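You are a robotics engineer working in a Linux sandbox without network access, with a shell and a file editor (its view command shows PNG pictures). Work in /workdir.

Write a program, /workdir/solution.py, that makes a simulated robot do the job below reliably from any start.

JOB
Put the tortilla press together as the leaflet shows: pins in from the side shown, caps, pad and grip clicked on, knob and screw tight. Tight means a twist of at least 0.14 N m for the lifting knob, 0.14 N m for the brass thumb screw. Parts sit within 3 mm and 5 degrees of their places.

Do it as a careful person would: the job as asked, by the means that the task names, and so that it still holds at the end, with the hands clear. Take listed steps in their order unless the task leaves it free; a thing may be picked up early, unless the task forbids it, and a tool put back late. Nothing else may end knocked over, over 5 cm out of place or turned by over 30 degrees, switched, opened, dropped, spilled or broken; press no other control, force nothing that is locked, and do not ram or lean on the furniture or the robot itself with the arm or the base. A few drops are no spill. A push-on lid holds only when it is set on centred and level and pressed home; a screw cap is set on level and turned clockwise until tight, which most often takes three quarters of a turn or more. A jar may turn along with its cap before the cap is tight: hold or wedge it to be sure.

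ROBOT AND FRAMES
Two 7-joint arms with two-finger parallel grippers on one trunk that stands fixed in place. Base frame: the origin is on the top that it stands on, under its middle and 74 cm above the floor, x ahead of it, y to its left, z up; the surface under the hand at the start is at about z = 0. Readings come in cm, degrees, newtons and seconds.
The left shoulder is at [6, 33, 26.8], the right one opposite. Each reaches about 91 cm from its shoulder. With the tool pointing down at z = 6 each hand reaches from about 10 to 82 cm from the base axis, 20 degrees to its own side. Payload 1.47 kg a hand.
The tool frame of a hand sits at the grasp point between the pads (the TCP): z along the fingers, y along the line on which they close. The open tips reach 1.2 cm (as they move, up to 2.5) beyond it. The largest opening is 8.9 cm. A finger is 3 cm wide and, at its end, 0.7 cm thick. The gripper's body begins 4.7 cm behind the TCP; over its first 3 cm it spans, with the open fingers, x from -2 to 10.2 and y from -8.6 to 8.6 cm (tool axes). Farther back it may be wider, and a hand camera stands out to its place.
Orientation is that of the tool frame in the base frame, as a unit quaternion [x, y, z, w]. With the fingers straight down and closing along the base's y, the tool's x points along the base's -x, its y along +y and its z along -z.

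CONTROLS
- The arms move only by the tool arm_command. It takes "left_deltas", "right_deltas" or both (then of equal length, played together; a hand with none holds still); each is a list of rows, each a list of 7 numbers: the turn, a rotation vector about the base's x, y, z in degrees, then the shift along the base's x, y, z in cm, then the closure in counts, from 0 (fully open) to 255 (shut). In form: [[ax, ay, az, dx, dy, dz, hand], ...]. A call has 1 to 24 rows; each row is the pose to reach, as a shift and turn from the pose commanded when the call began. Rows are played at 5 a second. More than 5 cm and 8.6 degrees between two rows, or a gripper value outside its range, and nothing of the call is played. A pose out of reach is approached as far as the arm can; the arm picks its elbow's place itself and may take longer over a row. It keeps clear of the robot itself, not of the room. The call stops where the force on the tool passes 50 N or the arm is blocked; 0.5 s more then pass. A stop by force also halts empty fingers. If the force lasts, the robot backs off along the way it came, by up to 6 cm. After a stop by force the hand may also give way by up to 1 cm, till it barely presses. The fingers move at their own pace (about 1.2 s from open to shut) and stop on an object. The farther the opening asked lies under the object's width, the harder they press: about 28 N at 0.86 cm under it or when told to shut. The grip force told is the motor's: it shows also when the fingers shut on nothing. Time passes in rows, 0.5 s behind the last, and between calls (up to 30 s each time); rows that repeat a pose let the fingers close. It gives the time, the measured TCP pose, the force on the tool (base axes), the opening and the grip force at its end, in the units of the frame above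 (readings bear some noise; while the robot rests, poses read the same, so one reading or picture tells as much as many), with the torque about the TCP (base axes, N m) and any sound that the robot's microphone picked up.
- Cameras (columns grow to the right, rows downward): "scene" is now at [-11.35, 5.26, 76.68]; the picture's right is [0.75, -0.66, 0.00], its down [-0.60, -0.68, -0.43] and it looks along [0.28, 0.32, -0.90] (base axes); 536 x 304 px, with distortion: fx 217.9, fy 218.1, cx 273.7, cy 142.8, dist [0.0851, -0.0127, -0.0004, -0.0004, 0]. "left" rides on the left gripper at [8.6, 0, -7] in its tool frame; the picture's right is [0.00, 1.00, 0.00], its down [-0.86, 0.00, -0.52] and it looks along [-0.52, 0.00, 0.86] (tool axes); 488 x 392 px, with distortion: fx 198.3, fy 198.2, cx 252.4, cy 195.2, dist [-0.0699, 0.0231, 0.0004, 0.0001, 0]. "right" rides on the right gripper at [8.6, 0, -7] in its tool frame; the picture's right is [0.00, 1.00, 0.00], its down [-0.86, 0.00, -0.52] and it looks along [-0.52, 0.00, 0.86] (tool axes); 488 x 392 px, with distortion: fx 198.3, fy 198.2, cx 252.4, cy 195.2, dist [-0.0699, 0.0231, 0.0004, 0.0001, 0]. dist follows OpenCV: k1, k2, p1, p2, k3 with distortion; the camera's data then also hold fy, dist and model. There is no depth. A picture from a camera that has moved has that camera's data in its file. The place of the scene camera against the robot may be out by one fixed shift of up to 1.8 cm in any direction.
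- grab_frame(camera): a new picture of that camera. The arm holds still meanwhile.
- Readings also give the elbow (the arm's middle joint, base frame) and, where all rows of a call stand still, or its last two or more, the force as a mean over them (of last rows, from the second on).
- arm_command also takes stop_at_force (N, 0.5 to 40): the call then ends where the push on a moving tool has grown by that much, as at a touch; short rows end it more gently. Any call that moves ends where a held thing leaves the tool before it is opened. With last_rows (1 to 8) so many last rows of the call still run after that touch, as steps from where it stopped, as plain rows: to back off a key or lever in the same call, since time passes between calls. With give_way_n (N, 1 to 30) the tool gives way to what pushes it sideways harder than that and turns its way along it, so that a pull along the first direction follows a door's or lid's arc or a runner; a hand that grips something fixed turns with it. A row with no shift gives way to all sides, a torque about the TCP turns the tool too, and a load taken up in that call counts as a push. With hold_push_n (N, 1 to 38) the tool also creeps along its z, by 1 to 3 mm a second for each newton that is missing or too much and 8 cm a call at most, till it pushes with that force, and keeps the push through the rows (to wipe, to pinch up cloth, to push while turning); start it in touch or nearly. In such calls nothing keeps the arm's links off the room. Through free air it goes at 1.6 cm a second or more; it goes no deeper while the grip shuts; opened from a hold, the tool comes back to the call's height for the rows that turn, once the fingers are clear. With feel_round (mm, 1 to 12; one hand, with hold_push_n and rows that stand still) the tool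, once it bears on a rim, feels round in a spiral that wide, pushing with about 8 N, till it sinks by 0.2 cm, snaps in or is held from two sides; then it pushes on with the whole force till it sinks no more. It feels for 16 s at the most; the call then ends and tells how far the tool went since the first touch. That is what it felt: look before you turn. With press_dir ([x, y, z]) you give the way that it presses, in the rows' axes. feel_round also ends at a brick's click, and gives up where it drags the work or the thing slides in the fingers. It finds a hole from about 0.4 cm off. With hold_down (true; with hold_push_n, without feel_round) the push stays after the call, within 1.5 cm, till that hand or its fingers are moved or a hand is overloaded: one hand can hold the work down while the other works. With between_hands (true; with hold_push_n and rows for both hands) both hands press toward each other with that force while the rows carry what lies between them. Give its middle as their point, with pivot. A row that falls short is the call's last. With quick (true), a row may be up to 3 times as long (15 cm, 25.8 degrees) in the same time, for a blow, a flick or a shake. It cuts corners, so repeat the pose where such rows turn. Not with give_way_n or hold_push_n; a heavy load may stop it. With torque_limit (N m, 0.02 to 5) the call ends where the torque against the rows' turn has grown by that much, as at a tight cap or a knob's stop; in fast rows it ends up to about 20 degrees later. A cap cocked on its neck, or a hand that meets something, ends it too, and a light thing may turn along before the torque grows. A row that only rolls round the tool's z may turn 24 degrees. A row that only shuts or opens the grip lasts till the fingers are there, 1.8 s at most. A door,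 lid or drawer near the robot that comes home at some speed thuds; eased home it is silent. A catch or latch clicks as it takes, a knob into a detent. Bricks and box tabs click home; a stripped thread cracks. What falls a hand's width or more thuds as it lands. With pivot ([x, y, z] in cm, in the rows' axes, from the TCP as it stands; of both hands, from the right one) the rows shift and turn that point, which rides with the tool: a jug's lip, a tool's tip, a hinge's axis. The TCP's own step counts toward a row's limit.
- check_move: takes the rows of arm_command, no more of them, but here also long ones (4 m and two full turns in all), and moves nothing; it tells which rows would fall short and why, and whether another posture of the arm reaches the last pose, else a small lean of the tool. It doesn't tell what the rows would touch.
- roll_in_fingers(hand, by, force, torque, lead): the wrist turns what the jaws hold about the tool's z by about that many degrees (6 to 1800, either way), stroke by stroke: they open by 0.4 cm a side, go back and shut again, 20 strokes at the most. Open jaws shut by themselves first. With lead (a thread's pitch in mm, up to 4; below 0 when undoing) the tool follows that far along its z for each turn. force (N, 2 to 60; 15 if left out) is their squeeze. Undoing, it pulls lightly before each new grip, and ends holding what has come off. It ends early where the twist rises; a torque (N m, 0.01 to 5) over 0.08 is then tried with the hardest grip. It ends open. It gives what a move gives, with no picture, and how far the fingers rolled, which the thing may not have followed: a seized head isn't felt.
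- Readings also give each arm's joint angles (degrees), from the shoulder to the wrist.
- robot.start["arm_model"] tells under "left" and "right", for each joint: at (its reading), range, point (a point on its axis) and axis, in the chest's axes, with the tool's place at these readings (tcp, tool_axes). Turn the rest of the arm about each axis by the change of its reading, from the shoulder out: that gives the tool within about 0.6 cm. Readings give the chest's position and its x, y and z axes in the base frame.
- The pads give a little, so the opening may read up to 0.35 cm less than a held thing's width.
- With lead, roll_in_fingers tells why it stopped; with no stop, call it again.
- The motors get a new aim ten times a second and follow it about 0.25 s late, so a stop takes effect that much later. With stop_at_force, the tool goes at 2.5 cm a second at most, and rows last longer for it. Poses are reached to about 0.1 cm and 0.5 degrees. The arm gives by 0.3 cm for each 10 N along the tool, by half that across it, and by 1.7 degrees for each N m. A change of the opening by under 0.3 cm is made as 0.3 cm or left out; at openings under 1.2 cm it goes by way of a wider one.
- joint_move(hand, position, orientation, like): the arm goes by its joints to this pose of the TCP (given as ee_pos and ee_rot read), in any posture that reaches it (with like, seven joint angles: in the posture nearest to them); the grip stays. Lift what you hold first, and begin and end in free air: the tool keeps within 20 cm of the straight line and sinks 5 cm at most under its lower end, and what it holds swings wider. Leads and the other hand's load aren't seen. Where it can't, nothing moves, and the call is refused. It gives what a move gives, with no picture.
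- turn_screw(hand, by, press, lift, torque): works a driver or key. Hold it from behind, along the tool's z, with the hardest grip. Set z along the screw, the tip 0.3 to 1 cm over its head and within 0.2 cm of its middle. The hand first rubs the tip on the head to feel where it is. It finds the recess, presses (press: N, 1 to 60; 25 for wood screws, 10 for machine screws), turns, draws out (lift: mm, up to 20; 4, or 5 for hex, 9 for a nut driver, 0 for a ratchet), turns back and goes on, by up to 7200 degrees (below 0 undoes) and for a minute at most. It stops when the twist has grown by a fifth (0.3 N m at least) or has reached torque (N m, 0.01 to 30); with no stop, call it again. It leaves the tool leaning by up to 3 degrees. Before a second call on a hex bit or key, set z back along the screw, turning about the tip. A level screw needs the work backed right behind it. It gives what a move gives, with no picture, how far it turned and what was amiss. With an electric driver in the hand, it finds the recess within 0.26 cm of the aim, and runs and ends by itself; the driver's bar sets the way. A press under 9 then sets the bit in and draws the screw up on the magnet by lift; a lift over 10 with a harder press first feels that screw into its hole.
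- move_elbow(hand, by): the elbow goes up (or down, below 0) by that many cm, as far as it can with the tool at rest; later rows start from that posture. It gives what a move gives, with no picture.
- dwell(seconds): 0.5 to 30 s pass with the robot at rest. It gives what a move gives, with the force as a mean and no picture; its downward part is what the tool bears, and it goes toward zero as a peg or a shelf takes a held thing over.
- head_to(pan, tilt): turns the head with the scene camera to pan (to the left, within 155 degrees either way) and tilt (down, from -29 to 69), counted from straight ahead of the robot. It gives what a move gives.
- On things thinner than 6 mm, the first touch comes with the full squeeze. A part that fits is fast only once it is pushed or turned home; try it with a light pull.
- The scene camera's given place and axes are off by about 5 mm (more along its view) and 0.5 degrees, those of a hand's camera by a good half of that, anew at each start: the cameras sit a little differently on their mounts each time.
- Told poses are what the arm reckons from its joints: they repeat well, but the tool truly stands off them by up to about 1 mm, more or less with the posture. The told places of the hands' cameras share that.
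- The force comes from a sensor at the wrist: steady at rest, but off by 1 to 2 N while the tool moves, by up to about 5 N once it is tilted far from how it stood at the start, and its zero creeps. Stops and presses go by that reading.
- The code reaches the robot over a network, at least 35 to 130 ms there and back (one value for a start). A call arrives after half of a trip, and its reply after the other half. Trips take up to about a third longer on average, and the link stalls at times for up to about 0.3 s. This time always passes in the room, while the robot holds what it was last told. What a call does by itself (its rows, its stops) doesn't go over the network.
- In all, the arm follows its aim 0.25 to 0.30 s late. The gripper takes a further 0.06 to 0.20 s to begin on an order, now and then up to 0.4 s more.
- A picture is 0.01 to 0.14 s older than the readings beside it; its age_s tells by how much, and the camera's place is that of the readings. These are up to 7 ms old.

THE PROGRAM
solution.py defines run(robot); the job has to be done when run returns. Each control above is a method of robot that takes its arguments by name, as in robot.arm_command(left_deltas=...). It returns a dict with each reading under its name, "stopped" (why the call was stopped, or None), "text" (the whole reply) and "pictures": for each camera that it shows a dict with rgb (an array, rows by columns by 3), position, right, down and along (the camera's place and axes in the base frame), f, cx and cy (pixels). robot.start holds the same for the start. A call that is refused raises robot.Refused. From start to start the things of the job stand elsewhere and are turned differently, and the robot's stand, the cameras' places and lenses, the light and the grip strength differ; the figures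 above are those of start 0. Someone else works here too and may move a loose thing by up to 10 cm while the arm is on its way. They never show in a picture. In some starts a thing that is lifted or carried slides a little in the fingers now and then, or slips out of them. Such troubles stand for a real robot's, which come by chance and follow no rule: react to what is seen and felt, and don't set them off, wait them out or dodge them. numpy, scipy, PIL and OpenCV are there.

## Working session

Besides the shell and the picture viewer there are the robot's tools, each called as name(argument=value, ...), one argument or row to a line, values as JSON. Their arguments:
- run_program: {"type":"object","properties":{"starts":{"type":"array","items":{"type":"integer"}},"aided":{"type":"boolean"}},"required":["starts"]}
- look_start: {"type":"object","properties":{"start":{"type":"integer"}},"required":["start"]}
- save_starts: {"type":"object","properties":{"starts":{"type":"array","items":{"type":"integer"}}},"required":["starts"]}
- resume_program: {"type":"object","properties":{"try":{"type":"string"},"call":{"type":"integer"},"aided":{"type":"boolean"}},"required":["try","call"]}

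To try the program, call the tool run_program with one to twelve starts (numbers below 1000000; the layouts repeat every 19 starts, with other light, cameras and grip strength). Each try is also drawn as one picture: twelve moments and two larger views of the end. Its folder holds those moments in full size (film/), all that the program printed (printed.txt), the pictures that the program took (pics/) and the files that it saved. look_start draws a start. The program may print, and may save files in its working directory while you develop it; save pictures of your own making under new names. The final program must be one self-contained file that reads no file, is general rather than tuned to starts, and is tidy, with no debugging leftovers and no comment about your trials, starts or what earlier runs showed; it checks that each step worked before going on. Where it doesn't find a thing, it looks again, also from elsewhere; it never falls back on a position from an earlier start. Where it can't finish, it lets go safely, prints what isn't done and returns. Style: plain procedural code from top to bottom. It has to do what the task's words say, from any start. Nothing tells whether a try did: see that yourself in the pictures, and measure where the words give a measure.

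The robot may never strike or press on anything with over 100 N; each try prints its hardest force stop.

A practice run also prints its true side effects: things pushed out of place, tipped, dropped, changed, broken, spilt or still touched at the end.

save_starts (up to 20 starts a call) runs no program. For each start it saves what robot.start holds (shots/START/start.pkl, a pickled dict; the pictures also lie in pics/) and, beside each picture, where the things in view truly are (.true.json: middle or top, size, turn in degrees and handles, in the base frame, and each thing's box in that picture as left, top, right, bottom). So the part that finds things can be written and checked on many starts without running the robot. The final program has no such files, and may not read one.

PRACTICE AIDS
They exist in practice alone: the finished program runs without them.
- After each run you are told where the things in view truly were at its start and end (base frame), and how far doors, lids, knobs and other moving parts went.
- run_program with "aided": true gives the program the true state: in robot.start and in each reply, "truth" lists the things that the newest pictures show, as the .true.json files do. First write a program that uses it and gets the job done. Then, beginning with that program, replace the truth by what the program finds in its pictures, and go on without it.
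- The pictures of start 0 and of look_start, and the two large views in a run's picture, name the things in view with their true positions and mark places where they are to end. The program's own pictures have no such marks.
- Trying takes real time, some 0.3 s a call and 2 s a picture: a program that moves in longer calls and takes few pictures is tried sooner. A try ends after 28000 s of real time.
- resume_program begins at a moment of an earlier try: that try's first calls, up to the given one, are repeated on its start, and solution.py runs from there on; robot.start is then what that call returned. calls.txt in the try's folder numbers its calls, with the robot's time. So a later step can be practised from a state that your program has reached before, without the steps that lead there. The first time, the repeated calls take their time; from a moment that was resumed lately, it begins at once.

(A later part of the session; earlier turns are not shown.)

```bash
cd /workdir; wc src/*.py; cat src/a_head.py src/b_shapes.py src/c_parts.py
```

```text
   69   203  1640 src/a_head.py
  100   663  4468 src/b_shapes.py
  152  1181  8304 src/c_parts.py
   63   411  3112 src/d_fit.py
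  101   813  5536 src/e_fit.py
   68   552  3657 src/f_arms.py
  217  1584 12276 src/g_find.py
  118   738  5651 src/h_room.py
  267  2152 15959 src/i_plan.py
  189   984  7927 src/j_motion.py
  162  1036  7720 src/k_watch.py
  190  1136  9081 src/l_steps.py
  162  1004  7911 src/m_secure.py
   60   246  2229 src/n_run.py
 1918 12703 95471 total
"""Assembles the tortilla press in the order of its leaflet. Lengths are in cm, angles in degrees."""
import itertools

import cv2
import numpy as np
from scipy.spatial.transform import Rotation

X, Y, Z = np.eye(3)
inverse = np.linalg.inv


# ---------------------------------------------------------------- geometry

def unit(v):
    v = np.asarray(v, float)
    return v / (np.linalg.norm(v, axis=-1, keepdims=True) + 1e-12)


def turn(axis, degrees):
    return Rotation.from_rotvec(unit(axis) * np.radians(degrees)).as_matrix()


def frame(position=(0, 0, 0), axes=np.eye(3)):
    T = np.eye(4)
    T[:3, :3], T[:3, 3] = axes, position
    return T


def flat(x, y, yaw, z=0.0):
    return frame((x, y, z), turn(Z, yaw))


def shifted(T, vector):
    return frame(vector) @ T


def at(T, points):
    return np.asarray(points, float) @ T[:3, :3].T + T[:3, 3]


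def nudge(step):
    """The frame of a small shift (cm) and turn (radians)."""
    return frame(step[:3], Rotation.from_rotvec(step[3:]).as_matrix())


def heading(v):
    return float(np.degrees(np.arctan2(v[1], v[0])))


def wrap(degrees):
    return (degrees + 180.0) % 360.0 - 180.0


def angle(a, b):
    return float(np.degrees(np.arccos(np.clip(unit(a) @ unit(b), -1, 1))))


def rotation_between(A, B):
    return np.degrees(Rotation.from_matrix(B[:3, :3] @ A[:3, :3].T).as_rotvec())


def axes_about(z, x=None):
    """Axes with the given z, and x as near to the given one as it can be."""
    z = unit(z)
    x = np.eye(3)[np.argmin(abs(z))] if x is None else np.asarray(x, float)
    x = unit(x - z * (x @ z))
    return np.column_stack([x, np.cross(z, x), z])


# ---------------------------------------------------------------- shapes
# A part is a list of convex pieces. Each has sharp edges (points with their directions), planes that
# bound it, for hiding what lies behind, and, if it is round, the data for its outline.

SPACING = 0.2


def line(a, b):
    a, b = np.array(a, float), np.array(b, float)
    n = max(2, int(np.linalg.norm(b - a) / SPACING + 0.37))
    return {"points": a + np.outer((np.arange(n) + 0.5) / n, b - a), "along": np.tile(unit(b - a), (n, 1))}


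def ring(centre, normal, radius, first=0.0, last=360.0):
    u, v, _ = axes_about(normal).T
    n = int(np.clip(np.radians(last - first) * radius / SPACING + 0.37, 14, 150))
    t = np.radians(first + (last - first) * (np.arange(n) + 0.5) / n)[:, None]
    return {"points": np.array(centre, float) + radius * (np.cos(t) * u + np.sin(t) * v),
            "along": np.cos(t) * v - np.sin(t) * u}


def joined(edges, **more):
    return {"points": np.vstack([np.zeros((0, 3))] + [e["points"] for e in edges]),
            "along": np.vstack([np.zeros((0, 3))] + [e["along"] for e in edges]), **more}


def prism(section, x0, x1, edges=True):
    """A convex anticlockwise section in y and z, drawn out along x."""
    lines, planes = [], [[1, 0, 0, x1], [-1, 0, 0, -x0]]
    for a, b in zip(section, section[1:] + section[:1]):
        normal = unit([0, b[1] - a[1], a[0] - b[0]])
        planes.append([*normal, normal[1:] @ a])
        lines += [line((x0, *a), (x1, *a)), line((x0, *a), (x0, *b)), line((x1, *a), (x1, *b))]
    corners = np.array([(x, *corner) for corner in section for x in (x0, x1)], float)
    return joined(lines if edges else [], planes=np.array(planes, float), corners=corners)


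def block(x0, x1, y0, y1, z0, z1, edges=True):
    return prism([(y0, z0), (y1, z0), (y1, z1), (y0, z1)], min(x0, x1), max(x0, x1), edges)


def rod(a, b, ra, rb=None, ends=(True, True)):
    a, b, rb = np.array(a, float), np.array(b, float), ra if rb is None else rb
    u, v, w = axes_about(b - a).T
    sides = 32 if ra > 3 else 16
    t = np.linspace(0, 2 * np.pi, sides, endpoint=False)[:, None]
    out = np.cos(t) * u + np.sin(t) * v
    normals = unit(out + w * (ra - rb) / np.linalg.norm(b - a))
    planes = np.c_[normals, np.sum(normals * (a + out * ra * np.cos(np.pi / sides)), axis=1)]
    planes = np.vstack([planes, [*w, w @ b], [*-w, -w @ a]])
    rims = [ring(c, w, r) for c, r, wanted in zip((a, b), (ra, rb), ends) if wanted]
    return joined(rims, planes=planes, corners=np.vstack([a + ra * out, b + rb * out]), round=(a, b, ra, rb))


def upright(x, y, z0, z1, r0, r1=None, ends=(True, True)):
    return rod((x, y, z0), (x, y, z1), r0, r1, ends)


def placed(part, T):
    """A part's pieces in those axes in which its frame is T."""
    pieces = []
    for piece in part:
        pieces.append({"points": at(T, piece["points"]), "along": piece["along"] @ T[:3, :3].T})
        if "planes" in piece:
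            normals = piece["planes"][:, :3] @ T[:3, :3].T
            pieces[-1].update(planes=np.c_[normals, piece["planes"][:, 3] + normals @ T[:3, 3]], corners=at(T, piece["corners"]))
        if "round" in piece:
            pieces[-1]["round"] = (*at(T, piece["round"][:2]), *piece["round"][2:])
    return pieces


def edges_from(part, eye):
    """The sharp edges of a part, and the outlines of its round pieces as seen from the eye."""
    edges = list(part)
    for piece in part:
        if "round" in piece:
            a, b, ra, rb = piece["round"]
            u, v, w = axes_about(b - a, eye - a).T
            lean = (ra - rb) / np.linalg.norm(b - a)
            c = np.clip((ra - lean * (eye - a) @ w) / max((eye - a) @ u, 1e-6), -1, 1)
            for side in (-1, 1):
                out = c * u + side * np.sqrt(1 - c * c) * v
                edges.append(line(a + ra * out, b + rb * out))
    edges = joined(edges)
    return edges["points"], edges["along"]


def hidden_by(part, eye, points):
    hidden = np.zeros(len(points), bool)
    for piece in part:
        if "planes" in piece:
            normals, limits = piece["planes"][:, :3], piece["planes"][:, 3] - 0.025
            rate = (eye - points) @ normals.T
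            cut = (limits - points @ normals.T) / np.where(abs(rate) < 1e-9, 1e-9, rate)
            enter = np.where(rate <= -1e-9, cut, 0).max(axis=1)
            leave = np.where(rate > -1e-9, cut, 1).min(axis=1)
            hidden |= np.maximum(enter, 0) < leave
    return hidden


# ---------------------------------------------------------------- the parts
# The press has its origin under the middle of the base; y points to the plate's hinge, x to the liner's tab.
# Round parts have their origin at the end that goes on first, and z pointing away from it.

HINGE_Y, HINGE_Z, LUG_X = 9.6, 3.6, 2.9
BOARD_TOP = 0.8
OPEN_GAP = 8.9


def base_shape():
    part = [upright(0, 0, 0.5, 2.15, 7.8, ends=(True, False)), ring((0, 0, 2.56), Z, 7.8, 14, 346),
            ring((0, 0, 2.56), Z, 7.13, 14, 346)]
    for end in (-1, 1):
        top, half = (3.33, LUG_X) if end > 0 else (3.44, 2.73)
        part += [block(-LUG_X, LUG_X, *sorted((end * 7.0, end * 11.4)), 0.5, 2.4, edges=False),
                 block(-LUG_X, LUG_X, *sorted((end * 10.85, end * 11.4)), 2.3, 3.33, edges=False),
                 line((-half, end * 11.4, top), (half, end * 11.4, top)),
                 line((-half, end * 10.85, top), (half, end * 10.85, top)),
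                 line((-LUG_X, end * 11.4, 0.5), (LUG_X, end * 11.4, 0.5))]
        for side in (-1, 1):
            inner, outer, y = side * 1.89, side * 2.89, end * HINGE_Y
            part += [line((side * half, end * 11.4, top), (side * half, end * 10.85, top)),
                     line((outer, end * 11.4, 0.5), (outer, end * 11.4, 3.33)),
                     line((outer, end * 7.3, 0.5), (outer, end * 11.4, 0.5)),
                     line((outer, end * 7.3, 2.4), (outer, end * 8.4, 2.4)),
                     line((outer, end * 8.4, 2.4), (inner, end * 8.4, 2.4)),
                     rod((inner, y, HINGE_Z), (outer, y, HINGE_Z), 1.18, ends=(False, False)),
                     block(inner, outer, y - 1.18, y + 1.18, 2.3, HINGE_Z, edges=False)]
            for x in (inner, outer):
                part += [ring((x, y, HINGE_Z), X, 1.18, 0, 180), ring((x, y, HINGE_Z), X, 0.44),
                         line((x, end * 8.42, 2.4), (x, end * 8.42, HINGE_Z))]
    return part


def board_shape():
    part = [block(-10.5, 10.5, -14, 14, 0, BOARD_TOP), block(-8.4, -6.7, 6.2, 7.2, BOARD_TOP, 5.2, edges=False),
            upright(6.4, 10.8, BOARD_TOP, 2.05, 0.9, ends=(False, True))]
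    part += [block(x - 0.3, x + 0.3, y - 0.7, y + 0.7, BOARD_TOP, 2.1, edges=False) for x in (-0.55, 3.8) for y in (-11.42, -6.42)]
    part += [block(8.5, 8.95, y - 0.1, y + 0.1, BOARD_TOP, 1.8, edges=False) for y in (-12.42, -10.42, -7.42, -5.42)]
    return part + [block(x - 0.1, x + 0.1, y - 0.3, y + 0.3, BOARD_TOP, 1.8, edges=False) for x in (-2.15, 0.45) for y in (3.1, 8.4)]


def barrel(y, z):
    return [rod((-1.8, y, z), (1.8, y, z), 1.19), ring((-1.8, y, z), X, 0.43), ring((1.8, y, z), X, 0.43)]


def bore(z, radius):
    return ring((0, 0, z), Z, radius)


SHAPES = {
    "base": base_shape(),
    "liner": [upright(0, 0, 0, 0.35, 7.0, ends=(False, False)), ring((0, 0, 0.35), Z, 7.0, 13.5, 346.5),
              line((6.85, 1.6, 0.35), (8.6, 1.6, 0.35)), line((6.85, -1.6, 0.35), (8.6, -1.6, 0.35)),
              block(8.62, 9.98, -1.6, 1.6, 0, 2.4)],
    "plate": [upright(0, 0, 0, 0.58, 7.8, ends=(False, True)), block(-0.55, 0.55, -5.45, 7.4, 0.55, 2.07),
              upright(0, 0, 0.58, 2.16, 1.2), upright(0, 0, 2.16, 3.05, 0.37),
              upright(-5, -2.2, 0.58, 1.12, 0.79), upright(-5, -2.2, 1.12, 2.26, 0.24),
              upright(5, -2.2, 0.58, 1.85, 0.9), ring((5, -2.2, 1.85), Z, 0.3),
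              block(-1.8, 1.8, 7.0, 9.2, 0.2, 1.28)] + barrel(HINGE_Y, 1.1),
    "lever": [prism([(2.37, 2.62), (12.5, 2.62), (12.5, 3.87), (1.13, 3.87)], -0.68, 0.68),
              prism([(-0.45, 0.8), (1.03, 0.8), (2.37, 2.62), (1.13, 3.87)], -0.68, 0.68),
              rod((0, 12.5, 3.25), (0, 19.36, 3.25), 0.59, ends=(False, False)),
              rod((0, 19.36, 3.25), (0, 19.65, 3.25), 0.59, 0.4, ends=(False, True))] + barrel(0, 0),
    "pin": [upright(0, 0, 0, 0.35, 0.14, 0.28, ends=(True, False)), upright(0, 0, 0.35, 7.3, 0.28, ends=(False, False)),
            upright(0, 0, 7.3, 9.1, 0.78)],
    "cap": [upright(0, 0, 0, 1.78, 0.79), bore(0, 0.36)],
    "grip": [upright(0, 0, 0, 7.5, 1.09), upright(0, 0, 7.5, 7.8, 1.09, 0.82, ends=(False, True)), bore(0, 0.73)],
    "pad": [upright(0, 0, 0, 1.27, 1.2), upright(0, 0, 1.27, 1.4, 1.2, 1.05, ends=(False, False)), bore(0, 0.45)],
    "knob": [upright(0, 0, 0, 1.6, 0.78), upright(0, 0, 1.6, 2.6, 1.39),
             upright(0, 0, 2.6, 2.9, 1.39, 1.1, ends=(False, True)), bore(0, 0.3)],
    "screw": [upright(0, 0, 0, 1.0, 0.27), upright(0, 0, 1.0, 1.5, 0.6), upright(0, 0, 1.5, 2.62, 1.25)],
    "board": board_shape(),
}
PLAIN = {**SHAPES, "pin": [upright(0, 0, 7.3, 9.1, 0.62)]}   # what shows its own colour: the rest of a pin mirrors the table
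CORNERS = {kind: np.vstack([piece["corners"] for piece in part if "corners" in piece]) for kind, part in SHAPES.items()}
MIDDLE = {kind: (points.min(axis=0) + points.max(axis=0)) / 2 for kind, points in CORNERS.items()}
COLOUR = {"base": "red", "board": "brown", "liner": "white", "plate": "metal", "lever": "metal", "pin": "metal",
          "cap": "blue", "grip": "dark", "pad": "white", "knob": "dark", "screw": "gold"}
BULK = {**MIDDLE, "knob": 2.0 * Z, "screw": 1.95 * Z}   # the middle of what shows most
FACE = {"cap": 0.6, "pad": 0.8, "grip": 0.92}   # the radius at which an end face shows round the hole
# The tilts of the axis at which a round part can lie at rest, and some at which it may lean on something.
RESTS = {"pin": (85.5,), "cap": (90, 0, 180), "grip": (90,), "pad": (0, 180, 90), "knob": (0, 180, 90, 69),
         "screw": (0, 180, 90, 57)}
LEANS = {"pin": (68, 103), "grip": (68, 112)}

# Each part's place in the press: the part that bears it, and its frame there.
SEATS = {
    "liner": ("base", frame((0, 0, 2.2))),
    "plate": ("base", frame((0, 0, 2.55))),
    "back pin": ("base", frame((4.3, HINGE_Y, HINGE_Z), axes_about(-X, Z))),
    "back cap": ("base", frame((3.05, HINGE_Y, HINGE_Z), axes_about(X, Z))),
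    "pad": ("plate", frame((0, 0, 2.16))),
    "knob": ("plate", frame((-5, -2.2, 1.12))),
    "screw": ("plate", frame((5, -2.2, 0.85))),
    "lever": ("base", frame((0, -HINGE_Y, HINGE_Z))),
    "front pin": ("base", frame((4.3, -HINGE_Y, HINGE_Z), axes_about(-X, Z))),
    "front cap": ("base", frame((3.05, -HINGE_Y, HINGE_Z), axes_about(X, Z))),
    "grip": ("lever", frame((0, 12.45, 3.25), axes_about(Y, Z))),
}
# The cradles of the parts board.
CRADLES = {
    "lever": frame((-7.55, -10.5, 2.0)),
    "grip": frame((-0.85, 1.8, 1.9), axes_about(Y, Z)),
    "back pin": frame((6.35, -6.42, 2.1), axes_about(-X, Z)),
    "front pin": frame((6.35, -11.42, 2.1), axes_about(-X, Z)),
    "back cap": frame((7.95, -6.42, 1.6), axes_about(X, Z)),
    "front cap": frame((7.95, -11.42, 1.6), axes_about(X, Z)),
}


def kind_of(name):
    return name.split()[-1]


def shape_of(name):
    return SHAPES[kind_of(name)]


def middle_of(name, T):
    return at(T, MIDDLE[kind_of(name)])


def resting(name, middle, yaw, tilt=0.0, floor=0.0):
    """The frame of a part that lies on a floor with its middle over a point."""
    kind = kind_of(name)
    R = turn(Z, yaw) @ turn(Y, tilt) @ turn(X, -11.2 if kind == "lever" else 0)
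    lowest = 0.0 if kind == "base" else (CORNERS[kind] @ R[2]).min()
    return frame((*(np.asarray(middle)[:2] - (R @ MIDDLE[kind])[:2]), floor - lowest), R)


def rest_of(name, T):
    return min(RESTS.get(kind_of(name), (0,)), key=lambda tilt: abs(tilt - angle(T[:3, 2], Z)))


def tip_reach(opening):
    """How far the finger tips reach beyond the tool's origin."""
    return np.sqrt(5.5 ** 2 - (3.55 - (OPEN_GAP - opening) / 2) ** 2) - 3.0


def finger_shapes(opening):
    """The pads, with their edges, and the rest of the gripper as far as it hides things."""
    tip, part = tip_reach(opening), []
    for side in (-1, 1):
        y = side * opening / 2
        part += [block(-1.5, 1.5, *sorted((y, y + side * 0.72)), tip - 3.7, tip),
                 block(-1.2, 1.2, *sorted((y + side * 0.3, y + side * 1.4)), tip - 5.0, tip - 1.6, edges=False),
                 block(-1.8, 1.8, *sorted((y + side * 0.1, y + side * 2.2)), -5.0, tip - 3.4, edges=False),
                 block(-1.8, 1.8, *sorted((y + side * 0.5, y + side * 5.0)), -7.0, -2.9, edges=False)]
    return part + [block(-2.3, 2.3, -5.5, 5.5, -8, -4.5, edges=False)]
```

```bash
cd /workdir; cat src/d_fit.py src/e_fit.py src/f_arms.py
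```

```text
# ---------------------------------------------------------------- cameras

MOUNT = {}   # each hand camera's frame in its tool's axes


def make_view(picture, camera, tool_frame, opening, robot_parts, loads):
    told = Rotation.from_matrix(np.column_stack([picture["right"], picture["down"], picture["along"]])).as_matrix()
    MOUNT.setdefault(camera, inverse(tool_frame) @ frame(picture["position"], told))
    return {"camera": camera, "tool": tool_frame, "gap": opening, "hand": (finger_shapes(opening), tool_frame),
            "rgb": picture["rgb"], "soft": cv2.GaussianBlur(picture["rgb"].astype(np.float32), (0, 0), 0.7),
            "focal": np.array([picture["f"], picture.get("fy", picture["f"])]),
            "centre": np.array([picture["cx"], picture["cy"]]),
            "dist": np.array(picture.get("dist", np.zeros(5)), float), "robot": robot_parts, "loads": loads}


def eye_of(view):
    return view["tool"] @ MOUNT[view["camera"]]


def pixels(view, local):
    """Where points that are given in the camera's axes show in its picture."""
    k1, k2, p1, p2, k3 = view["dist"]
    depth = np.maximum(local[..., 2], 0.05)
    x, y = np.clip(local[..., 0] / depth, -2, 2), np.clip(local[..., 1] / depth, -2, 2)
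    r = x * x + y * y
    radial = 1 + r * (k1 + r * (k2 + r * k3))
    bent = np.stack([x * radial + 2 * p1 * x * y + p2 * (r + 2 * x * x),
                     y * radial + 2 * p2 * x * y + p1 * (r + 2 * y * y)], axis=-1)
    return view["centre"] + view["focal"] * bent


def project(view, points):
    return pixels(view, at(inverse(eye_of(view)), points))


def sample(image, uv):
    uv = np.asarray(uv, np.float32)
    rows = uv.reshape(-1, uv.shape[-2], 2)
    values = cv2.remap(image, rows, None, cv2.INTER_LINEAR, borderMode=cv2.BORDER_REPLICATE)
    return values.reshape(uv.shape[:-1] + image.shape[2:])


def in_picture(view, uv, margin=3):
    height, width = view["rgb"].shape[:2]
    return (uv[..., 0] > margin) & (uv[..., 0] < width - 1 - margin) & (uv[..., 1] > margin) & (uv[..., 1] < height - 1 - margin)


def edge_offsets(view, uv, normals, reach):
    """Offset along each normal to the likeliest colour edge within reach (pixels), and that edge's strength."""
    steps = np.arange(-reach - 1.5, reach + 1.51, 0.5)
    across = uv[:, None] + steps[:, None] * normals[:, None]
    along = (normals[:, ::-1] * [1, -1])[:, None]
    profile = sum(sample(view["soft"], across + k * along) for k in (-1.0, 0.0, 1.0)) / 3
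    level = (profile[:, 2:] + profile[:, :-2]).mean(axis=2) / 2
    slope = np.linalg.norm(profile[:, 2:] - profile[:, :-2], axis=2) / np.sqrt(level + 25) * 10
    before, middle, after = slope[:, :-2], slope[:, 1:-1], slope[:, 2:]
    where = steps[2:-2] + 0.25 * (after - before) / np.maximum(2 * middle - before - after, 1e-6)
    worth = np.minimum(middle, 30) * np.exp(-1.5 * (where / (reach + 0.5)) ** 2) * ((middle >= before) & (middle > after))
    rows, best = np.arange(len(uv)), worth.argmax(axis=1)
    found = worth[rows, best] > 0
    return np.where(found, where[rows, best], 0.0), np.where(found, middle[rows, best], 0.0)


# ---------------------------------------------------------------- fitting shapes to pictures

# How freely a fit may shift (cm) and turn (radians) a part, along and about the axes of its pivot.
ON_FLOOR = np.array([1.0, 1.0, 0.03, 0.003, 0.003, 0.2])
ANYHOW = np.array([1.0, 1.0, 0.6, 0.2, 0.2, 0.2])
AS_TAKEN = np.array([0.1, 0.03, 0.005, 0.001, 0.001, 0.005])
SLID = np.array([0.05, 0.03, 0.3, 0.001, 0.004, 0.005])
IN_PLACE = np.array([0.4, 0.4, 0.08, 0.003, 0.003, 0.015])
ON_AXIS = np.array([0.08, 0.08, 0.4, 0.02, 0.02, 0.001])
HINGED = np.array([0.12, 0.12, 0.06, 0.005, 0.005, 0.03])
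# How far (pixels) the rounds of a fit look for edges.
WIDE, NARROW = (8, 6, 4, 3, 2, 1.5), (4, 3, 2, 1.5)
# Fresh starts for a fit that may have caught the wrong edges.
NEARBY = [flat(*start) for start in ((0, 0, 0), (0.7, 0, 0), (-0.7, 0, 0), (0, 0.7, 0), (0, -0.7, 0), (0, 0, 4), (0, 0, -4))]


def seen_edges(view, part, T, others=()):
    """The edge points of a part at T that a view shows: in the part's axes, in pixels, and their normals there."""
    eye = eye_of(view)
    local = inverse(eye) @ T
    origin = at(inverse(T), eye[:3, 3])
    points, along = edges_from(part, origin)
    keep = in_picture(view, pixels(view, at(local, points))) & (at(local, points)[:, 2] > 2)
    points, along = points[keep], along[keep]
    for other, place in [(part, T), view["hand"], *others]:
        keep = ~hidden_by(other, at(inverse(place), eye[:3, 3]), at(inverse(place) @ T, points))
        points, along = points[keep], along[keep]
    uv = pixels(view, at(local, points))
    direction = pixels(view, at(local, points + 0.01 * along)) - uv
    return points, uv, unit(direction)[:, ::-1] * [1, -1]


def slopes(view, local, points, uv, normals):
    """How the points move along their normals for each small shift and turn of their frame."""
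    moved = [pixels(view, at(local @ nudge(step), points)) for step in np.eye(6) * 1e-4]
    return np.column_stack([np.sum((m - uv) * normals, axis=1) for m in moved]) / 1e-4


def edge_weights(offsets, strengths, reach):
    return np.clip((strengths - 2.5) / 10, 0, 1) / (1 + (offsets / (0.3 * reach)) ** 2)


def fit(part, T, views, freedom, pivot, reaches, others=(), held=False):
    """Moves a part's frame till its edges lie on those of the pictures. Gives the frame and the share that do.

    For a held part, the frame and the pivot are given in the tool's axes."""
    total, share = np.zeros(6), 0.0
    for reach in reaches:
        H, g, met = np.diag(1 / freedom ** 2), -total / freedom ** 2, []
        for view in views:
            carrier = view["tool"] if held else np.eye(4)
            points, uv, normals = seen_edges(view, part, carrier @ T, [*others, *([] if held else view["loads"])])
            if len(points) < 6:
                continue
            offsets, strengths = edge_offsets(view, uv, normals, reach)
            J = slopes(view, inverse(eye_of(view)) @ carrier @ pivot, at(inverse(pivot) @ T, points), uv, normals)
            weights = edge_weights(offsets, strengths, reach) * 0.5
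            H, g = H + J.T @ (J * weights[:, None]), g + J.T @ (weights * offsets)
            met.append((abs(offsets) < 1.1) & (strengths > 4))
        if not met:
            return T, 0.0
        step = np.linalg.solve(H, g)
        T, total, share = pivot @ nudge(step) @ inverse(pivot) @ T, total + step, float(np.concatenate(met).mean())
    return T, share


def finger_edges(opening):
    """Points and directions of those edges of the fingers that stand out against the room."""
    tip, y, edges = tip_reach(opening) - 0.208, opening / 2 + 0.018, []
    ends = [((-1.2, y, tip + 0.096), (1.2, y, tip + 0.096)), ((-1.514, y, tip - 3.3), (-1.514, y, tip - 0.4)),
            ((1.5, y + 0.3, tip), (1.5, y + 0.6, tip)), ((1.5, y + 0.679, tip - 1.3), (1.5, y + 0.679, tip - 0.2))]
    if opening < 6:
        ends += [((1.2, y + 1.182, tip - 3.0), (1.2, y + 1.182, tip - 2.1)),
                 ((1.2, y + 0.95, tip - 1.461), (1.2, y + 1.1, tip - 1.461))]
    for mirror in ([1, 1, 1], [1, -1, 1]):
        edges += [line(np.multiply(a, mirror), np.multiply(b, mirror)) for a, b in ends]
    return joined(edges)


def fit_mount(views):
    """How a camera truly sits on its hand, from the hand's own fingers. Gives its frame and the share of edges met."""
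    told = MOUNT[views[0]["camera"]]
    spread, best = np.array([0.25, 0.25, 0.3, 0.004, 0.004, 0.004]), (told, 0.0)
    for start in [np.zeros(3), *(0.3 * np.eye(3)), *(-0.3 * np.eye(3))]:
        error = np.r_[start, 0, 0, 0]
        for reach in (*WIDE, 1.5):
            H, g, met = np.diag(1 / spread ** 2), -error / spread ** 2, []
            for view in views:
                local, edges = inverse(told @ nudge(error)), finger_edges(view["gap"])
                points = at(local, edges["points"])
                uv = pixels(view, points)
                normals = unit(pixels(view, at(local, edges["points"] + 0.01 * edges["along"])) - uv)[:, ::-1] * [1, -1]
                offsets, strengths = edge_offsets(view, uv, normals, reach)
                J, weights = -slopes(view, np.eye(4), points, uv, normals), 2 * edge_weights(offsets, strengths, reach)
                H, g = H + J.T @ (J * weights[:, None]), g + J.T @ (weights * offsets)
                met.append(np.exp(-(offsets / 0.7) ** 2) * (strengths > 4))
            error = error + np.linalg.solve(H, g)
        best = max(best, (told @ nudge(error), np.concatenate(met).mean()), key=lambda result: result[1])
    return best


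# ---------------------------------------------------------------- the arms' geometry

HANDS = ("left", "right")
OTHER = {"left": "right", "right": "left"}
SHOULDER = {"left": np.array([6.0, 33.0, 26.8]), "right": np.array([6.0, -33.0, 26.8])}
LINKS = np.array([[0, 0, 0], [0, 0, 0], [0, 0, 29.3], [5.25, 0, 0], [-7.75, 0, 34.25], [0, 0, 0], [-7.6, 0, 9.7]])
JOINT_LOW = np.array([-171, -112, -171, 1, -171, -91, -171.0])
JOINT_HIGH = np.array([171, 114, 171, 178.5, 171, 174, 171.0])


def chain(hand, joints):
    """For rows of joint angles: the tool's frames, and the place and axis of each joint."""
    side = -1.0 if hand == "left" else 1.0
    R, p, places, axes = np.tile(np.eye(3), (len(joints), 1, 1)), SHOULDER[hand], [], []
    for i, angles in enumerate(np.radians(joints).T):
        p, axis = p + R @ LINKS[i], Y if i % 2 else Z * side
        places.append(p)
        axes.append(R @ axis)
        R = R @ Rotation.from_rotvec(np.outer(angles, axis)).as_matrix()
    tools = np.tile(np.eye(4), (len(joints), 1, 1))
    tools[:, :3, :3], tools[:, :3, 3] = R * [-1, -1, 1], p + R[:, :, 2] * 15.0
    return tools, np.stack(places, axis=1), np.stack(axes, axis=1)


def postures(hand, tools):
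    """Joint angles, with the elbow up, for each of some tool frames; and which of the frames they reach."""
    side = -1.0 if hand == "left" else 1.0
    wrist = tools[:, :3, 3] - tools[:, :3, 2] * 24.7 - SHOULDER[hand]
    q = np.tile([0, -10, 0, 120, 0, 70, 0.0], (len(tools), 1))
    q[:, 0] = side * np.degrees(np.arctan2(wrist[:, 1], wrist[:, 0]))
    rest = chain(hand, q)[0][:, :3, :3].transpose(0, 2, 1) @ tools[:, :3, :3]
    q[:, 6] = side * np.degrees(np.arctan2(rest[:, 1, 0] - rest[:, 0, 1], rest[:, 0, 0] + rest[:, 1, 1]))
    for count in range(32):
        reached, places, axes = chain(hand, q)
        turns = Rotation.from_matrix(tools[:, :3, :3] @ reached[:, :3, :3].transpose(0, 2, 1)).as_rotvec()
        error = np.c_[tools[:, :3, 3] - reached[:, :3, 3], 20 * turns]
        J = np.concatenate([np.cross(axes, reached[:, None, :3, 3] - places), 20 * axes], axis=2)
        if count > 20:
            J *= ((q > JOINT_LOW) & (q < JOINT_HIGH))[:, :, None]
        solver = J @ np.linalg.inv(J.transpose(0, 2, 1) @ J + 0.3 * np.eye(6))
        step = np.degrees(solver @ error[:, :, None])
        if count < 18:
            step += (np.eye(7) - solver @ J.transpose(0, 2, 1)) @ (q * [0, 0, -0.5, 0, -0.1, 0, 0])[:, :, None]
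        q = q + step[:, :, 0] / np.maximum(1, abs(step).max(axis=1) / 20)
        q[:, 6] = wrap(q[:, 6])
        q = np.clip(q, JOINT_LOW, JOINT_HIGH)
    return q, np.linalg.norm(error, axis=1) < 0.05


def pointing_down(position, yaw, lean=0.0):
    """The tool pointing down with its camera towards yaw, its tip swung away from that side by lean."""
    return frame(position, turn(Z, yaw) @ turn(Y, lean) @ np.diag([1.0, -1.0, -1.0]))


def robot_shapes(joints, viewer):
    """The trunk and the arms, roughly, as they may show in the picture of one hand's camera."""
    part = [upright(0, 0, 0, 8, 5.8), rod((0, 0, 8), (-3, 0, 25), 4.5), rod((-3, 0, 25), (-6, 0, 45), 4.5)]
    for hand in HANDS:
        tools, places, _ = chain(hand, np.array([joints[hand]], float))
        foot, links = SHOULDER[hand] * [1, 1, 0], places[0]
        bones = [(foot, links[1], 5.6), (links[1], links[2], 8), (links[3], links[4], 6.5)]
        if hand != viewer:
            bones.append((links[5], tools[0, :3, 3], 11))
        part.append(upright(foot[0], foot[1], 0, 1.5, 6.8))
        part += [rod(a + (b - a) * k / 4, a + (b - a) * (k + 1) / 4, r) for a, b, r in bones for k in range(4)]
    return part
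```

```bash
cd /workdir; cat src/g_find.py src/h_room.py
```

```text
# ---------------------------------------------------------------- finding parts by their colours

CELL = 0.25
CORNER = np.array([-15.0, -60.0])
GRID = np.stack(np.meshgrid(np.arange(380), np.arange(680), indexing="ij"), axis=-1) * CELL + CORNER
WOOD = {}


def cells(points):
    """Row and column indices of points in the maps of the table."""
    index = np.rint((np.asarray(points)[..., :2] - CORNER) / CELL).astype(np.int32)
    return np.clip(index[..., 0], 0, GRID.shape[0] - 1), np.clip(index[..., 1], 0, GRID.shape[1] - 1)


def fill_hull(image, uv, value):
    hull = cv2.convexHull(np.rint(uv * 8).astype(np.int32))
    cv2.fillConvexPoly(image, hull, float(value), shift=3)


def covered(view, part, T):
    """The pixels that a shape covers."""
    mask, local = np.zeros(view["rgb"].shape[:2], np.uint8), inverse(eye_of(view)) @ T
    for piece in part:
        if "corners" in piece and at(local, piece["corners"])[:, 2].min() > 1.5:
            fill_hull(mask, pixels(view, at(local, piece["corners"])), 1)
    return mask


def grown(mask, by):
    return cv2.dilate(mask, cv2.getStructuringElement(cv2.MORPH_ELLIPSE, (2 * by + 1, 2 * by + 1)))


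def ramp(values, start, end):
    return np.clip((values - start) / (end - start), 0, 1)


def colours(view):
    """How much each pixel looks like each sort of surface, judged against the table's wood; and which show the room."""
    if "colours" not in view:
        own = [covered(view, part, T) for part, T in (view["hand"], (view["robot"], np.eye(4)), *view["loads"])]
        room = 1 - grown(np.max(own, axis=0), 3)
        red, green, blue = np.log(view["soft"] + 6).transpose(2, 0, 1)
        tones = np.stack([green, red - green, green - blue], axis=-1)
        wood = WOOD.get(view["camera"], np.array([4.8, 0.2, 0.35]))
        for tolerance in ([0.7, 0.1, 0.12], [0.3, 0.05, 0.06]):
            alike = (abs(tones - wood) < tolerance).all(axis=-1) & (room > 0)
            if alike.mean() > 0.04:
                bright = tones[alike][tones[alike][:, 0] > np.percentile(tones[alike][:, 0], 90) - 0.35]
                wood = np.median(bright, axis=0)
        WOOD.setdefault(view["camera"], wood)
        light, warm, yellow = (tones - wood).transpose(2, 0, 1)
        grey = ramp(warm, -0.05, -0.12) * ramp(yellow, -0.12, -0.21) * ramp(yellow, -0.62, -0.5)
        glint = ramp(view["soft"][..., 0], 225, 245) * ramp(yellow, -0.1, 0.05) * ramp(light, 0.4, 0.55)
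        view["colours"] = {
            "room": room.astype(np.float32), "light": light,
            "white": grey * ramp(light, -0.25, 0.1), "metal": grey * ramp(light, -0.7, -0.4), "dark": grey * ramp(light, -0.15, -0.45),
            "gold": np.maximum(ramp(yellow, 0.15, 0.35) * ramp(abs(warm), 0.2, 0.13), glint),
            "blue": ramp(yellow, -0.48, -0.62), "red": ramp(warm - yellow, 0.3, 0.45) * ramp(yellow, -0.05, -0.12),
            "wood": ramp(abs(warm), 0.12, 0.07) * ramp(abs(yellow), 0.2, 0.12) * ramp(light, -0.6, -0.35),
            "brown": ramp(abs(warm - 0.05), 0.14, 0.09) * ramp(abs(yellow + 0.09), 0.16, 0.1) * ramp(light, -0.15, -0.35)}
    return view["colours"]


def shows(view, point):
    local = at(inverse(eye_of(view)), [point])
    uv = pixels(view, local)
    return bool(local[0, 2] > 2 and in_picture(view, uv, 8)[0] and sample(colours(view)["room"], uv[None])[0, 0] > 0.5)


def from_above(views, sorts, height):
    """Maps of some sorts of surface on a level plane, and of where any view shows that plane."""
    sums = np.zeros(GRID.shape[:2] + (len(sorts) + 1,), np.float32)
    plane = np.dstack([GRID, np.full(GRID.shape[:2], height)])
    for view in views:
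        local = at(inverse(eye_of(view)), plane)
        uv, tones = pixels(view, local), colours(view)
        steep = (eye_of(view)[2, 3] - height) / np.linalg.norm(local, axis=-1)
        weight = sample(tones["room"], uv) * in_picture(view, uv) * (local[..., 2] > 2) * steep ** 8
        sums += np.dstack([sample(tones[sort], uv) * weight for sort in sorts] + [weight])
    seen = sums[..., -1] > 1e-3
    return [sums[..., i] / np.maximum(sums[..., -1], 1e-3) * seen for i in range(len(sorts))], seen.astype(np.float32)


def likely_places(name, views, allowed, count):
    """The middles and yaws at which the outline of a part fits its colour best, seen from above."""
    kind = kind_of(name)
    small = kind in ("cap", "pad", "knob", "screw")
    sorts = {COLOUR[kind]} | {COLOUR[disc] for disc in ("liner", "plate") if BEARER.get(disc) == name}
    (wood, brown, *own), seen = from_above(views, ("wood", "brown", *sorts), 0.8 if kind in ("liner", "plate", "board") else 1.6)
    own, half = np.minimum(sum(own), 1), int((np.ptp(CORNERS[kind], axis=0).max() * 0.65 + 2.5) / CELL)
    best, best_yaw = np.full(own.shape, -9.0, np.float32), np.zeros(own.shape)
    for yaw in [0] if small else range(0, 360, 10):
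        inside, T = np.zeros((2 * half + 1,) * 2, np.uint8), resting(name, (0, 0), yaw, RESTS.get(kind, (0,))[0])
        for piece in shape_of(name):
            if "corners" in piece:
                fill_hull(inside, at(T, piece["corners"])[:, 1::-1] / CELL + half, 1)
        around = grown(inside, 6) - grown(inside, 2)
        if small:
            inside = 1 - grown(1 - inside, 1)
        share = [cv2.filter2D(layer, -1, (mask / mask.sum()).astype(np.float32), borderType=cv2.BORDER_CONSTANT)
                 for layer, mask in ((own, inside), (seen, inside), (own, around), (np.minimum(wood + brown, 1), around), (seen, around))]
        score = share[0] / np.maximum(share[1], 0.7) + (0.5 * share[3] - share[2]) / np.maximum(share[4], 0.5)
        best, best_yaw = np.maximum(best, score), np.where(score > best, yaw, best_yaw)
    best[~allowed] = -9
    places = []
    for _ in range(count):
        peak = np.unravel_index(best.argmax(), best.shape)
        if best[peak] > 0.5:
            places.append((GRID[peak], best_yaw[peak], float(best[peak])))
        best[np.linalg.norm(GRID - GRID[peak], axis=-1) < (3 if small else 8)] = -9
    return places


def colour_match(name, T, views):
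    """How much more of the part's colour lies inside its outline than around it."""
    inner, outer = [], []
    for view in views:
        tones, mask = colours(view), covered(view, PLAIN[kind_of(name)], T)
        free = tones["room"] > 0
        for part, place in borne_by(name, T):
            free &= covered(view, part, place) == 0
        own = tones[COLOUR[kind_of(name)]]
        inner.append(own[free & (grown(1 - mask, 1) == 0)])
        outer.append(own[free & (grown(mask, 4) > grown(mask, 1))])
    inner, outer = np.concatenate(inner), np.concatenate(outer)
    return float(inner.mean() - outer.mean()) if min(len(inner), len(outer)) > 5 else 0.0


def ends_match(name, T, views):
    """Above zero where the part's open end shows a hole and its closed end none, below zero the other way round."""
    kind, votes = kind_of(name), []
    for view, outward in itertools.product(views, (-1, 1)) if kind in FACE else ():
        eye, centre = eye_of(view)[:3, 3], at(T, Z * CORNERS[kind][:, 2].max() * (outward > 0))
        facing, (up, across, _) = unit(eye - centre) @ T[:3, 2] * outward, axes_about(T[:3, 2], eye - centre).T
        spots = np.array([centre + up * rise + across * side for rise in (-0.12, 0, 0.12) for side in (-FACE[kind], FACE[kind], -0.1, 0.1)])
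        uv, in_hand = project(view, spots), inverse(view["tool"])
        if facing > 0.2 and in_picture(view, uv).all() and not hidden_by(view["hand"][0], at(in_hand, eye), at(in_hand, spots)).any():
            light = sample(colours(view)["light"], uv[None]).reshape(3, 4)
            hole = ramp((light[:, :2].min(axis=1) - light[:, 2:].mean(axis=1)).max(), 0.12, 0.35)
            votes.append(-outward * (hole - (1 - hole) * ramp(facing, 0.2, 0.8)))
    return float(np.clip(np.sum(votes), -1, 1))


def fit_thing(name, T, views, freedom=ON_FLOOR, pivot=None, reaches=WIDE, whole=True):
    """Fits a thing among its neighbours; if whole, together with the parts that are known to be fast on it."""
    riders = [other for other in family(name) if whole and other in DONE]
    part = shape_of(name) + [piece for other in riders for piece in placed(shape_of(other), inverse(WORLD[name]) @ WORLD[other])]
    pivot = frame(middle_of(name, T)) if pivot is None else pivot
    return fit(part, T, views, freedom, pivot, reaches, neighbours(name, T, riders))


def judged(name, T, views, freedom=ON_FLOOR, reaches=WIDE):
    """Fits a thing; gives a mark for the fit, at best about 2, and the frame."""
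    T, share = fit_thing(name, T, views, freedom, reaches=reaches)
    return share + colour_match(name, T, views) + 0.2 * ends_match(name, T, views), T


def best_rest(name, point, floor, views):
    """Tries all the ways in which a round part can lie where the views show it at a point. Gives the best mark and frame."""
    kind, sight = kind_of(name), point - np.mean([eye_of(view)[:3, 3] for view in views], axis=0)
    tries = []
    for tilt in RESTS[kind] + LEANS.get(kind, ()):
        for yaw in [0] if tilt in (0, 180) else range(0, 360, 30):
            T = resting(name, point, yaw, tilt, floor)
            bulk = at(T, BULK[kind])
            T = shifted(T, point + sight * (bulk[2] - point[2]) / sight[2] - bulk)
            T, share = fit(shape_of(name), T, views, ON_FLOOR, frame(at(T, BULK[kind])), (8, 5, 3))
            tries.append((share + colour_match(name, T, views) + (tilt in (0, 180)), tilt, T))
    found = []
    for _, tilt, T in sorted(tries, key=lambda tried: -tried[0])[:7]:
        if tilt in RESTS[kind]:
            found.append(judged(name, T, views, reaches=NARROW))
        mark, T = judged(name, T, views, ANYHOW)
        lowest = at(T, CORNERS[kind])[:, 2].min()
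        if len(views) > 1 and lowest > -0.2 and (lowest > floor + 0.6 or abs(angle(T[:3, 2], Z) - rest_of(name, T)) > 9):
            found.append((mark - 0.2, T))
    return max(found, key=lambda tried: tried[0], default=(0.0, None))


def stripe_match(T, views):
    """How much whiter the front wall of a base is than its back wall."""
    whiteness = [0.0]
    for view in views:
        spots = project(view, at(T, [[(x, end * 11.15, 3.4) for x in np.linspace(-2, 2, 9)] for end in (-1, 1)]))
        shown = in_picture(view, spots) * sample(colours(view)["room"], spots)
        grey = sample(colours(view)["metal"] * ramp(colours(view)["light"], -0.5, -0.2), spots)
        whiteness.append(float(np.mean((grey - 0.3) * shown, axis=1) @ [1, -1]))
    return max(whiteness, key=abs)


def search(name, views, allowed):
    """Looks for a part all over some views. Gives the best mark and frame."""
    kind, found = kind_of(name), [(0.0, None)]
    floors = heights({other: T for other, T in all_but(name).items() if other in ("base", "board", "liner", "plate")})
    for middle, yaw, score in likely_places(name, views, allowed, 3):
        near = [view for view in views if shows(view, (*middle, 1.0))]
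        near = sorted(near, key=lambda view: np.linalg.norm(eye_of(view)[:2, 3] - middle))[:3]
        if not near:
            continue
        floor = 0.0 if kind in ("base", "board") else float(np.median(floors[np.linalg.norm(GRID - middle, axis=-1) < 1]))
        if kind in RESTS:
            tries = [best_rest(name, np.r_[middle, 1.6], floor, near)]
        elif kind in ("liner", "plate"):
            tries = [judged(name, resting(name, middle, yaw, 0, floor) @ flat(0, 0, turned), near) for turned in range(0, 360, 30)]
        else:
            starts = NEARBY if family(name) and score > 0.9 else NEARBY[:1]
            tries = [judged(name, resting(name, middle, yaw + turned, 0, floor) @ start, near) for turned in (0, 180) for start in starts]
        if kind in ("base", "board") and name in WORLD:
            tries = [(mark + 0.2 * T[:3, 0] @ WORLD[name][:3, 0], T) for mark, T in tries]
        elif kind == "base":
            tries = [(mark + 0.4 * stripe_match(T, near), T) for mark, T in tries]
        elif kind == "board":
            tries = [(mark + 0.2 * sum(colour_match(part, T @ CRADLES[part], near) for part in CRADLES), T) for mark, T in tries]
        found += [(mark + score - 1.3, T) for mark, T in tries]
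    return max(found, key=lambda tried: tried[0])


# ---------------------------------------------------------------- what stands where

WORLD = {}    # the frame of each thing that has been found
BEARER = {}   # what a thing is cradled by or fitted to
DONE = set()  # the parts that are home and checked
ROOM = {"sheets": np.clip(1.65 * (GRID[..., 0] - 50), 0, 28), "strange": np.zeros(GRID.shape[:2], np.uint8)}


def put(name, T):
    """Notes a thing's frame; what it bears goes along with it."""
    if name in ("base", "board"):
        T = flat(T[0, 3], T[1, 3], heading(T[:3, 0]))
    for other, bearer in BEARER.items():
        if bearer == name and name in WORLD:
            put(other, T @ inverse(WORLD[name]) @ WORLD[other])
    WORLD[name] = T


def seat_of(name):
    bearer, place = SEATS[name]
    return WORLD[bearer] @ place


def family(name):
    """The names of all that a thing bears."""
    return [member for other, bearer in BEARER.items() if bearer == name for member in [other] + family(other)]


def borne_by(name, T, but=()):
    """The shapes and frames of what a thing bears, were it at T."""
    return [(shape_of(other), T @ inverse(WORLD[name]) @ WORLD[other]) for other in family(name) if other not in but]


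def neighbours(name, T, but=()):
    """The shapes and frames of what may hide a thing, were it at T."""
    return borne_by(name, T, but) + [(shape_of(other), place) for other, place in all_but(name, *family(name)).items()
                                     if np.linalg.norm(middle_of(other, place) - middle_of(name, T)) < 22]


def heights(things):
    """A map of how high some named frames' parts stand."""
    top = np.zeros(GRID.shape[:2], np.float32)
    pieces = [at(T, piece["corners"]) for name, T in things.items() for piece in shape_of(name) if "corners" in piece]
    for corners in sorted(pieces, key=lambda corners: corners[:, 2].max()):
        fill_hull(top, (corners[:, :2] - CORNER)[:, ::-1] / CELL, corners[:, 2].max())
    return top


def all_but(*names):
    return {name: T for name, T in WORLD.items() if name not in names}


def footprint(things, margin):
    return grown((heights(things) > 0).astype(np.uint8), int(margin / CELL)) > 0


def map_room(views):
    """Maps the bare table, the things that are not the job's, and the leaflets that lean at the back."""
    (wood, grey), seen = from_above(views, ("wood", "metal"), 0.0)
    known = footprint(WORLD, 2.0)
    strange = cv2.morphologyEx(((wood < 0.3) & ~known).astype(np.uint8), cv2.MORPH_OPEN, np.ones((5, 5), np.uint8))
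    depth, first = GRID[..., 0], int((47 - CORNER[0]) / CELL)
    paper = ((strange > 0) & (grey > 0.3)).astype(np.uint8)
    paper |= grown(paper, 6) & known & ~footprint(WORLD, 0.5)
    foot = 47 + CELL * ((paper > 0) | (seen == 0) | (depth > 70))[first:].argmax(axis=0)
    foot = cv2.erode(cv2.medianBlur(foot[None].astype(np.float32), 5), np.ones((1, 9), np.uint8))
    sheets = np.where(depth > foot, np.minimum(1.65 * (depth - foot) + 1.0, 28), 0).astype(np.float32)
    bare = cv2.morphologyEx(((strange == 0) & (seen > 0) & (sheets == 0)).astype(np.uint8), cv2.MORPH_OPEN, np.ones((9, 9), np.uint8))
    patches = cv2.connectedComponents(bare, connectivity=4)[1]
    ROOM.update(sheets=sheets, strange=strange * (sheets == 0) * (seen > 0), bare=patches == np.bincount(patches[bare > 0]).argmax())


def obstacles(*without):
    """Maps of heights: exact, with a narrow margin and with a wide one; and a map of the strange things."""
    exact = np.maximum(heights(all_but(*without)), ROOM["sheets"])
    return exact, grown(exact, 1), grown(exact, 5), grown(ROOM["strange"].astype(np.float32), 1)


def box_points(x, y, z, spacing):
    """Points on the faces of a box, and of its mirror image in y."""
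    sides = [np.linspace(a, b, int(np.ceil((b - a) / spacing)) + 1) for a, b in (x, y, z)]
    points = np.stack(np.meshgrid(*sides), axis=-1).reshape(-1, 3)
    points = points[((points == [x[0], y[0], z[0]]) | (points == [x[1], y[1], z[1]])).any(axis=1)]
    return np.unique(np.vstack([points, points * [1, -1, 1]]).round(3), axis=0)


def finger_points(opening):
    tip, y = tip_reach(opening), opening / 2
    return np.vstack([box_points((-1.35, 1.35), (y + 0.15, y + 0.55), (tip - 0.7, tip), 0.7),
                      box_points((-1.35, 1.35), (y + 1.05, y + 1.05), (tip - 3.5, tip - 1.65), 1.0)])


def body_points(opening):
    return np.vstack([box_points((-0.8, 0.8), (opening / 2 + 1.5, opening / 2 + 2), (-3.0, -2.0), 2),
                      box_points((-0.8, 0.8), (4.0, 4.2 + opening / 2), (-6.0, -4.5), 2),
                      box_points((-2.2, 2.2), (-5, 5), (-4.7, -4.7), 2.5), box_points((-3.7, 3.7), (-5, 5), (-26, -11), 5),
                      box_points((7.2, 10.3), (-1.4, 1.4), (-9, -6), 3.1), box_points((-6, -6), (-1.8, 1.8), (-15, -9.6), 3)])


def spread(tools, points):
    return (points.astype(np.float32) @ tools[:, :3, :3].transpose(0, 2, 1).astype(np.float32)) + tools[:, None, :3, 3].astype(np.float32)


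def headroom(points, top):
    """For each set of points, the least height over a map."""
    return (points[..., 2] - top[cells(points)]).min(axis=-1)


def room_from_robot(hand, points):
    """For each set of points, the least distance left to the trunk and to the arms' pedestals."""
    def away(centre):
        return np.linalg.norm(points[..., :2] - centre[:2], axis=-1)
    height = points[..., 2]
    pedestal = np.where((height > 3.3) & (height < 9), 7.3, 6.2)
    own, other = (away(SHOULDER[arm] + 1.2 * X) for arm in (hand, OTHER[hand]))
    return np.min([away(np.zeros(2)) - 5.2, own - pedestal, other - np.where(height > 15, 11.0, pedestal)], axis=0).min(axis=-1)
```

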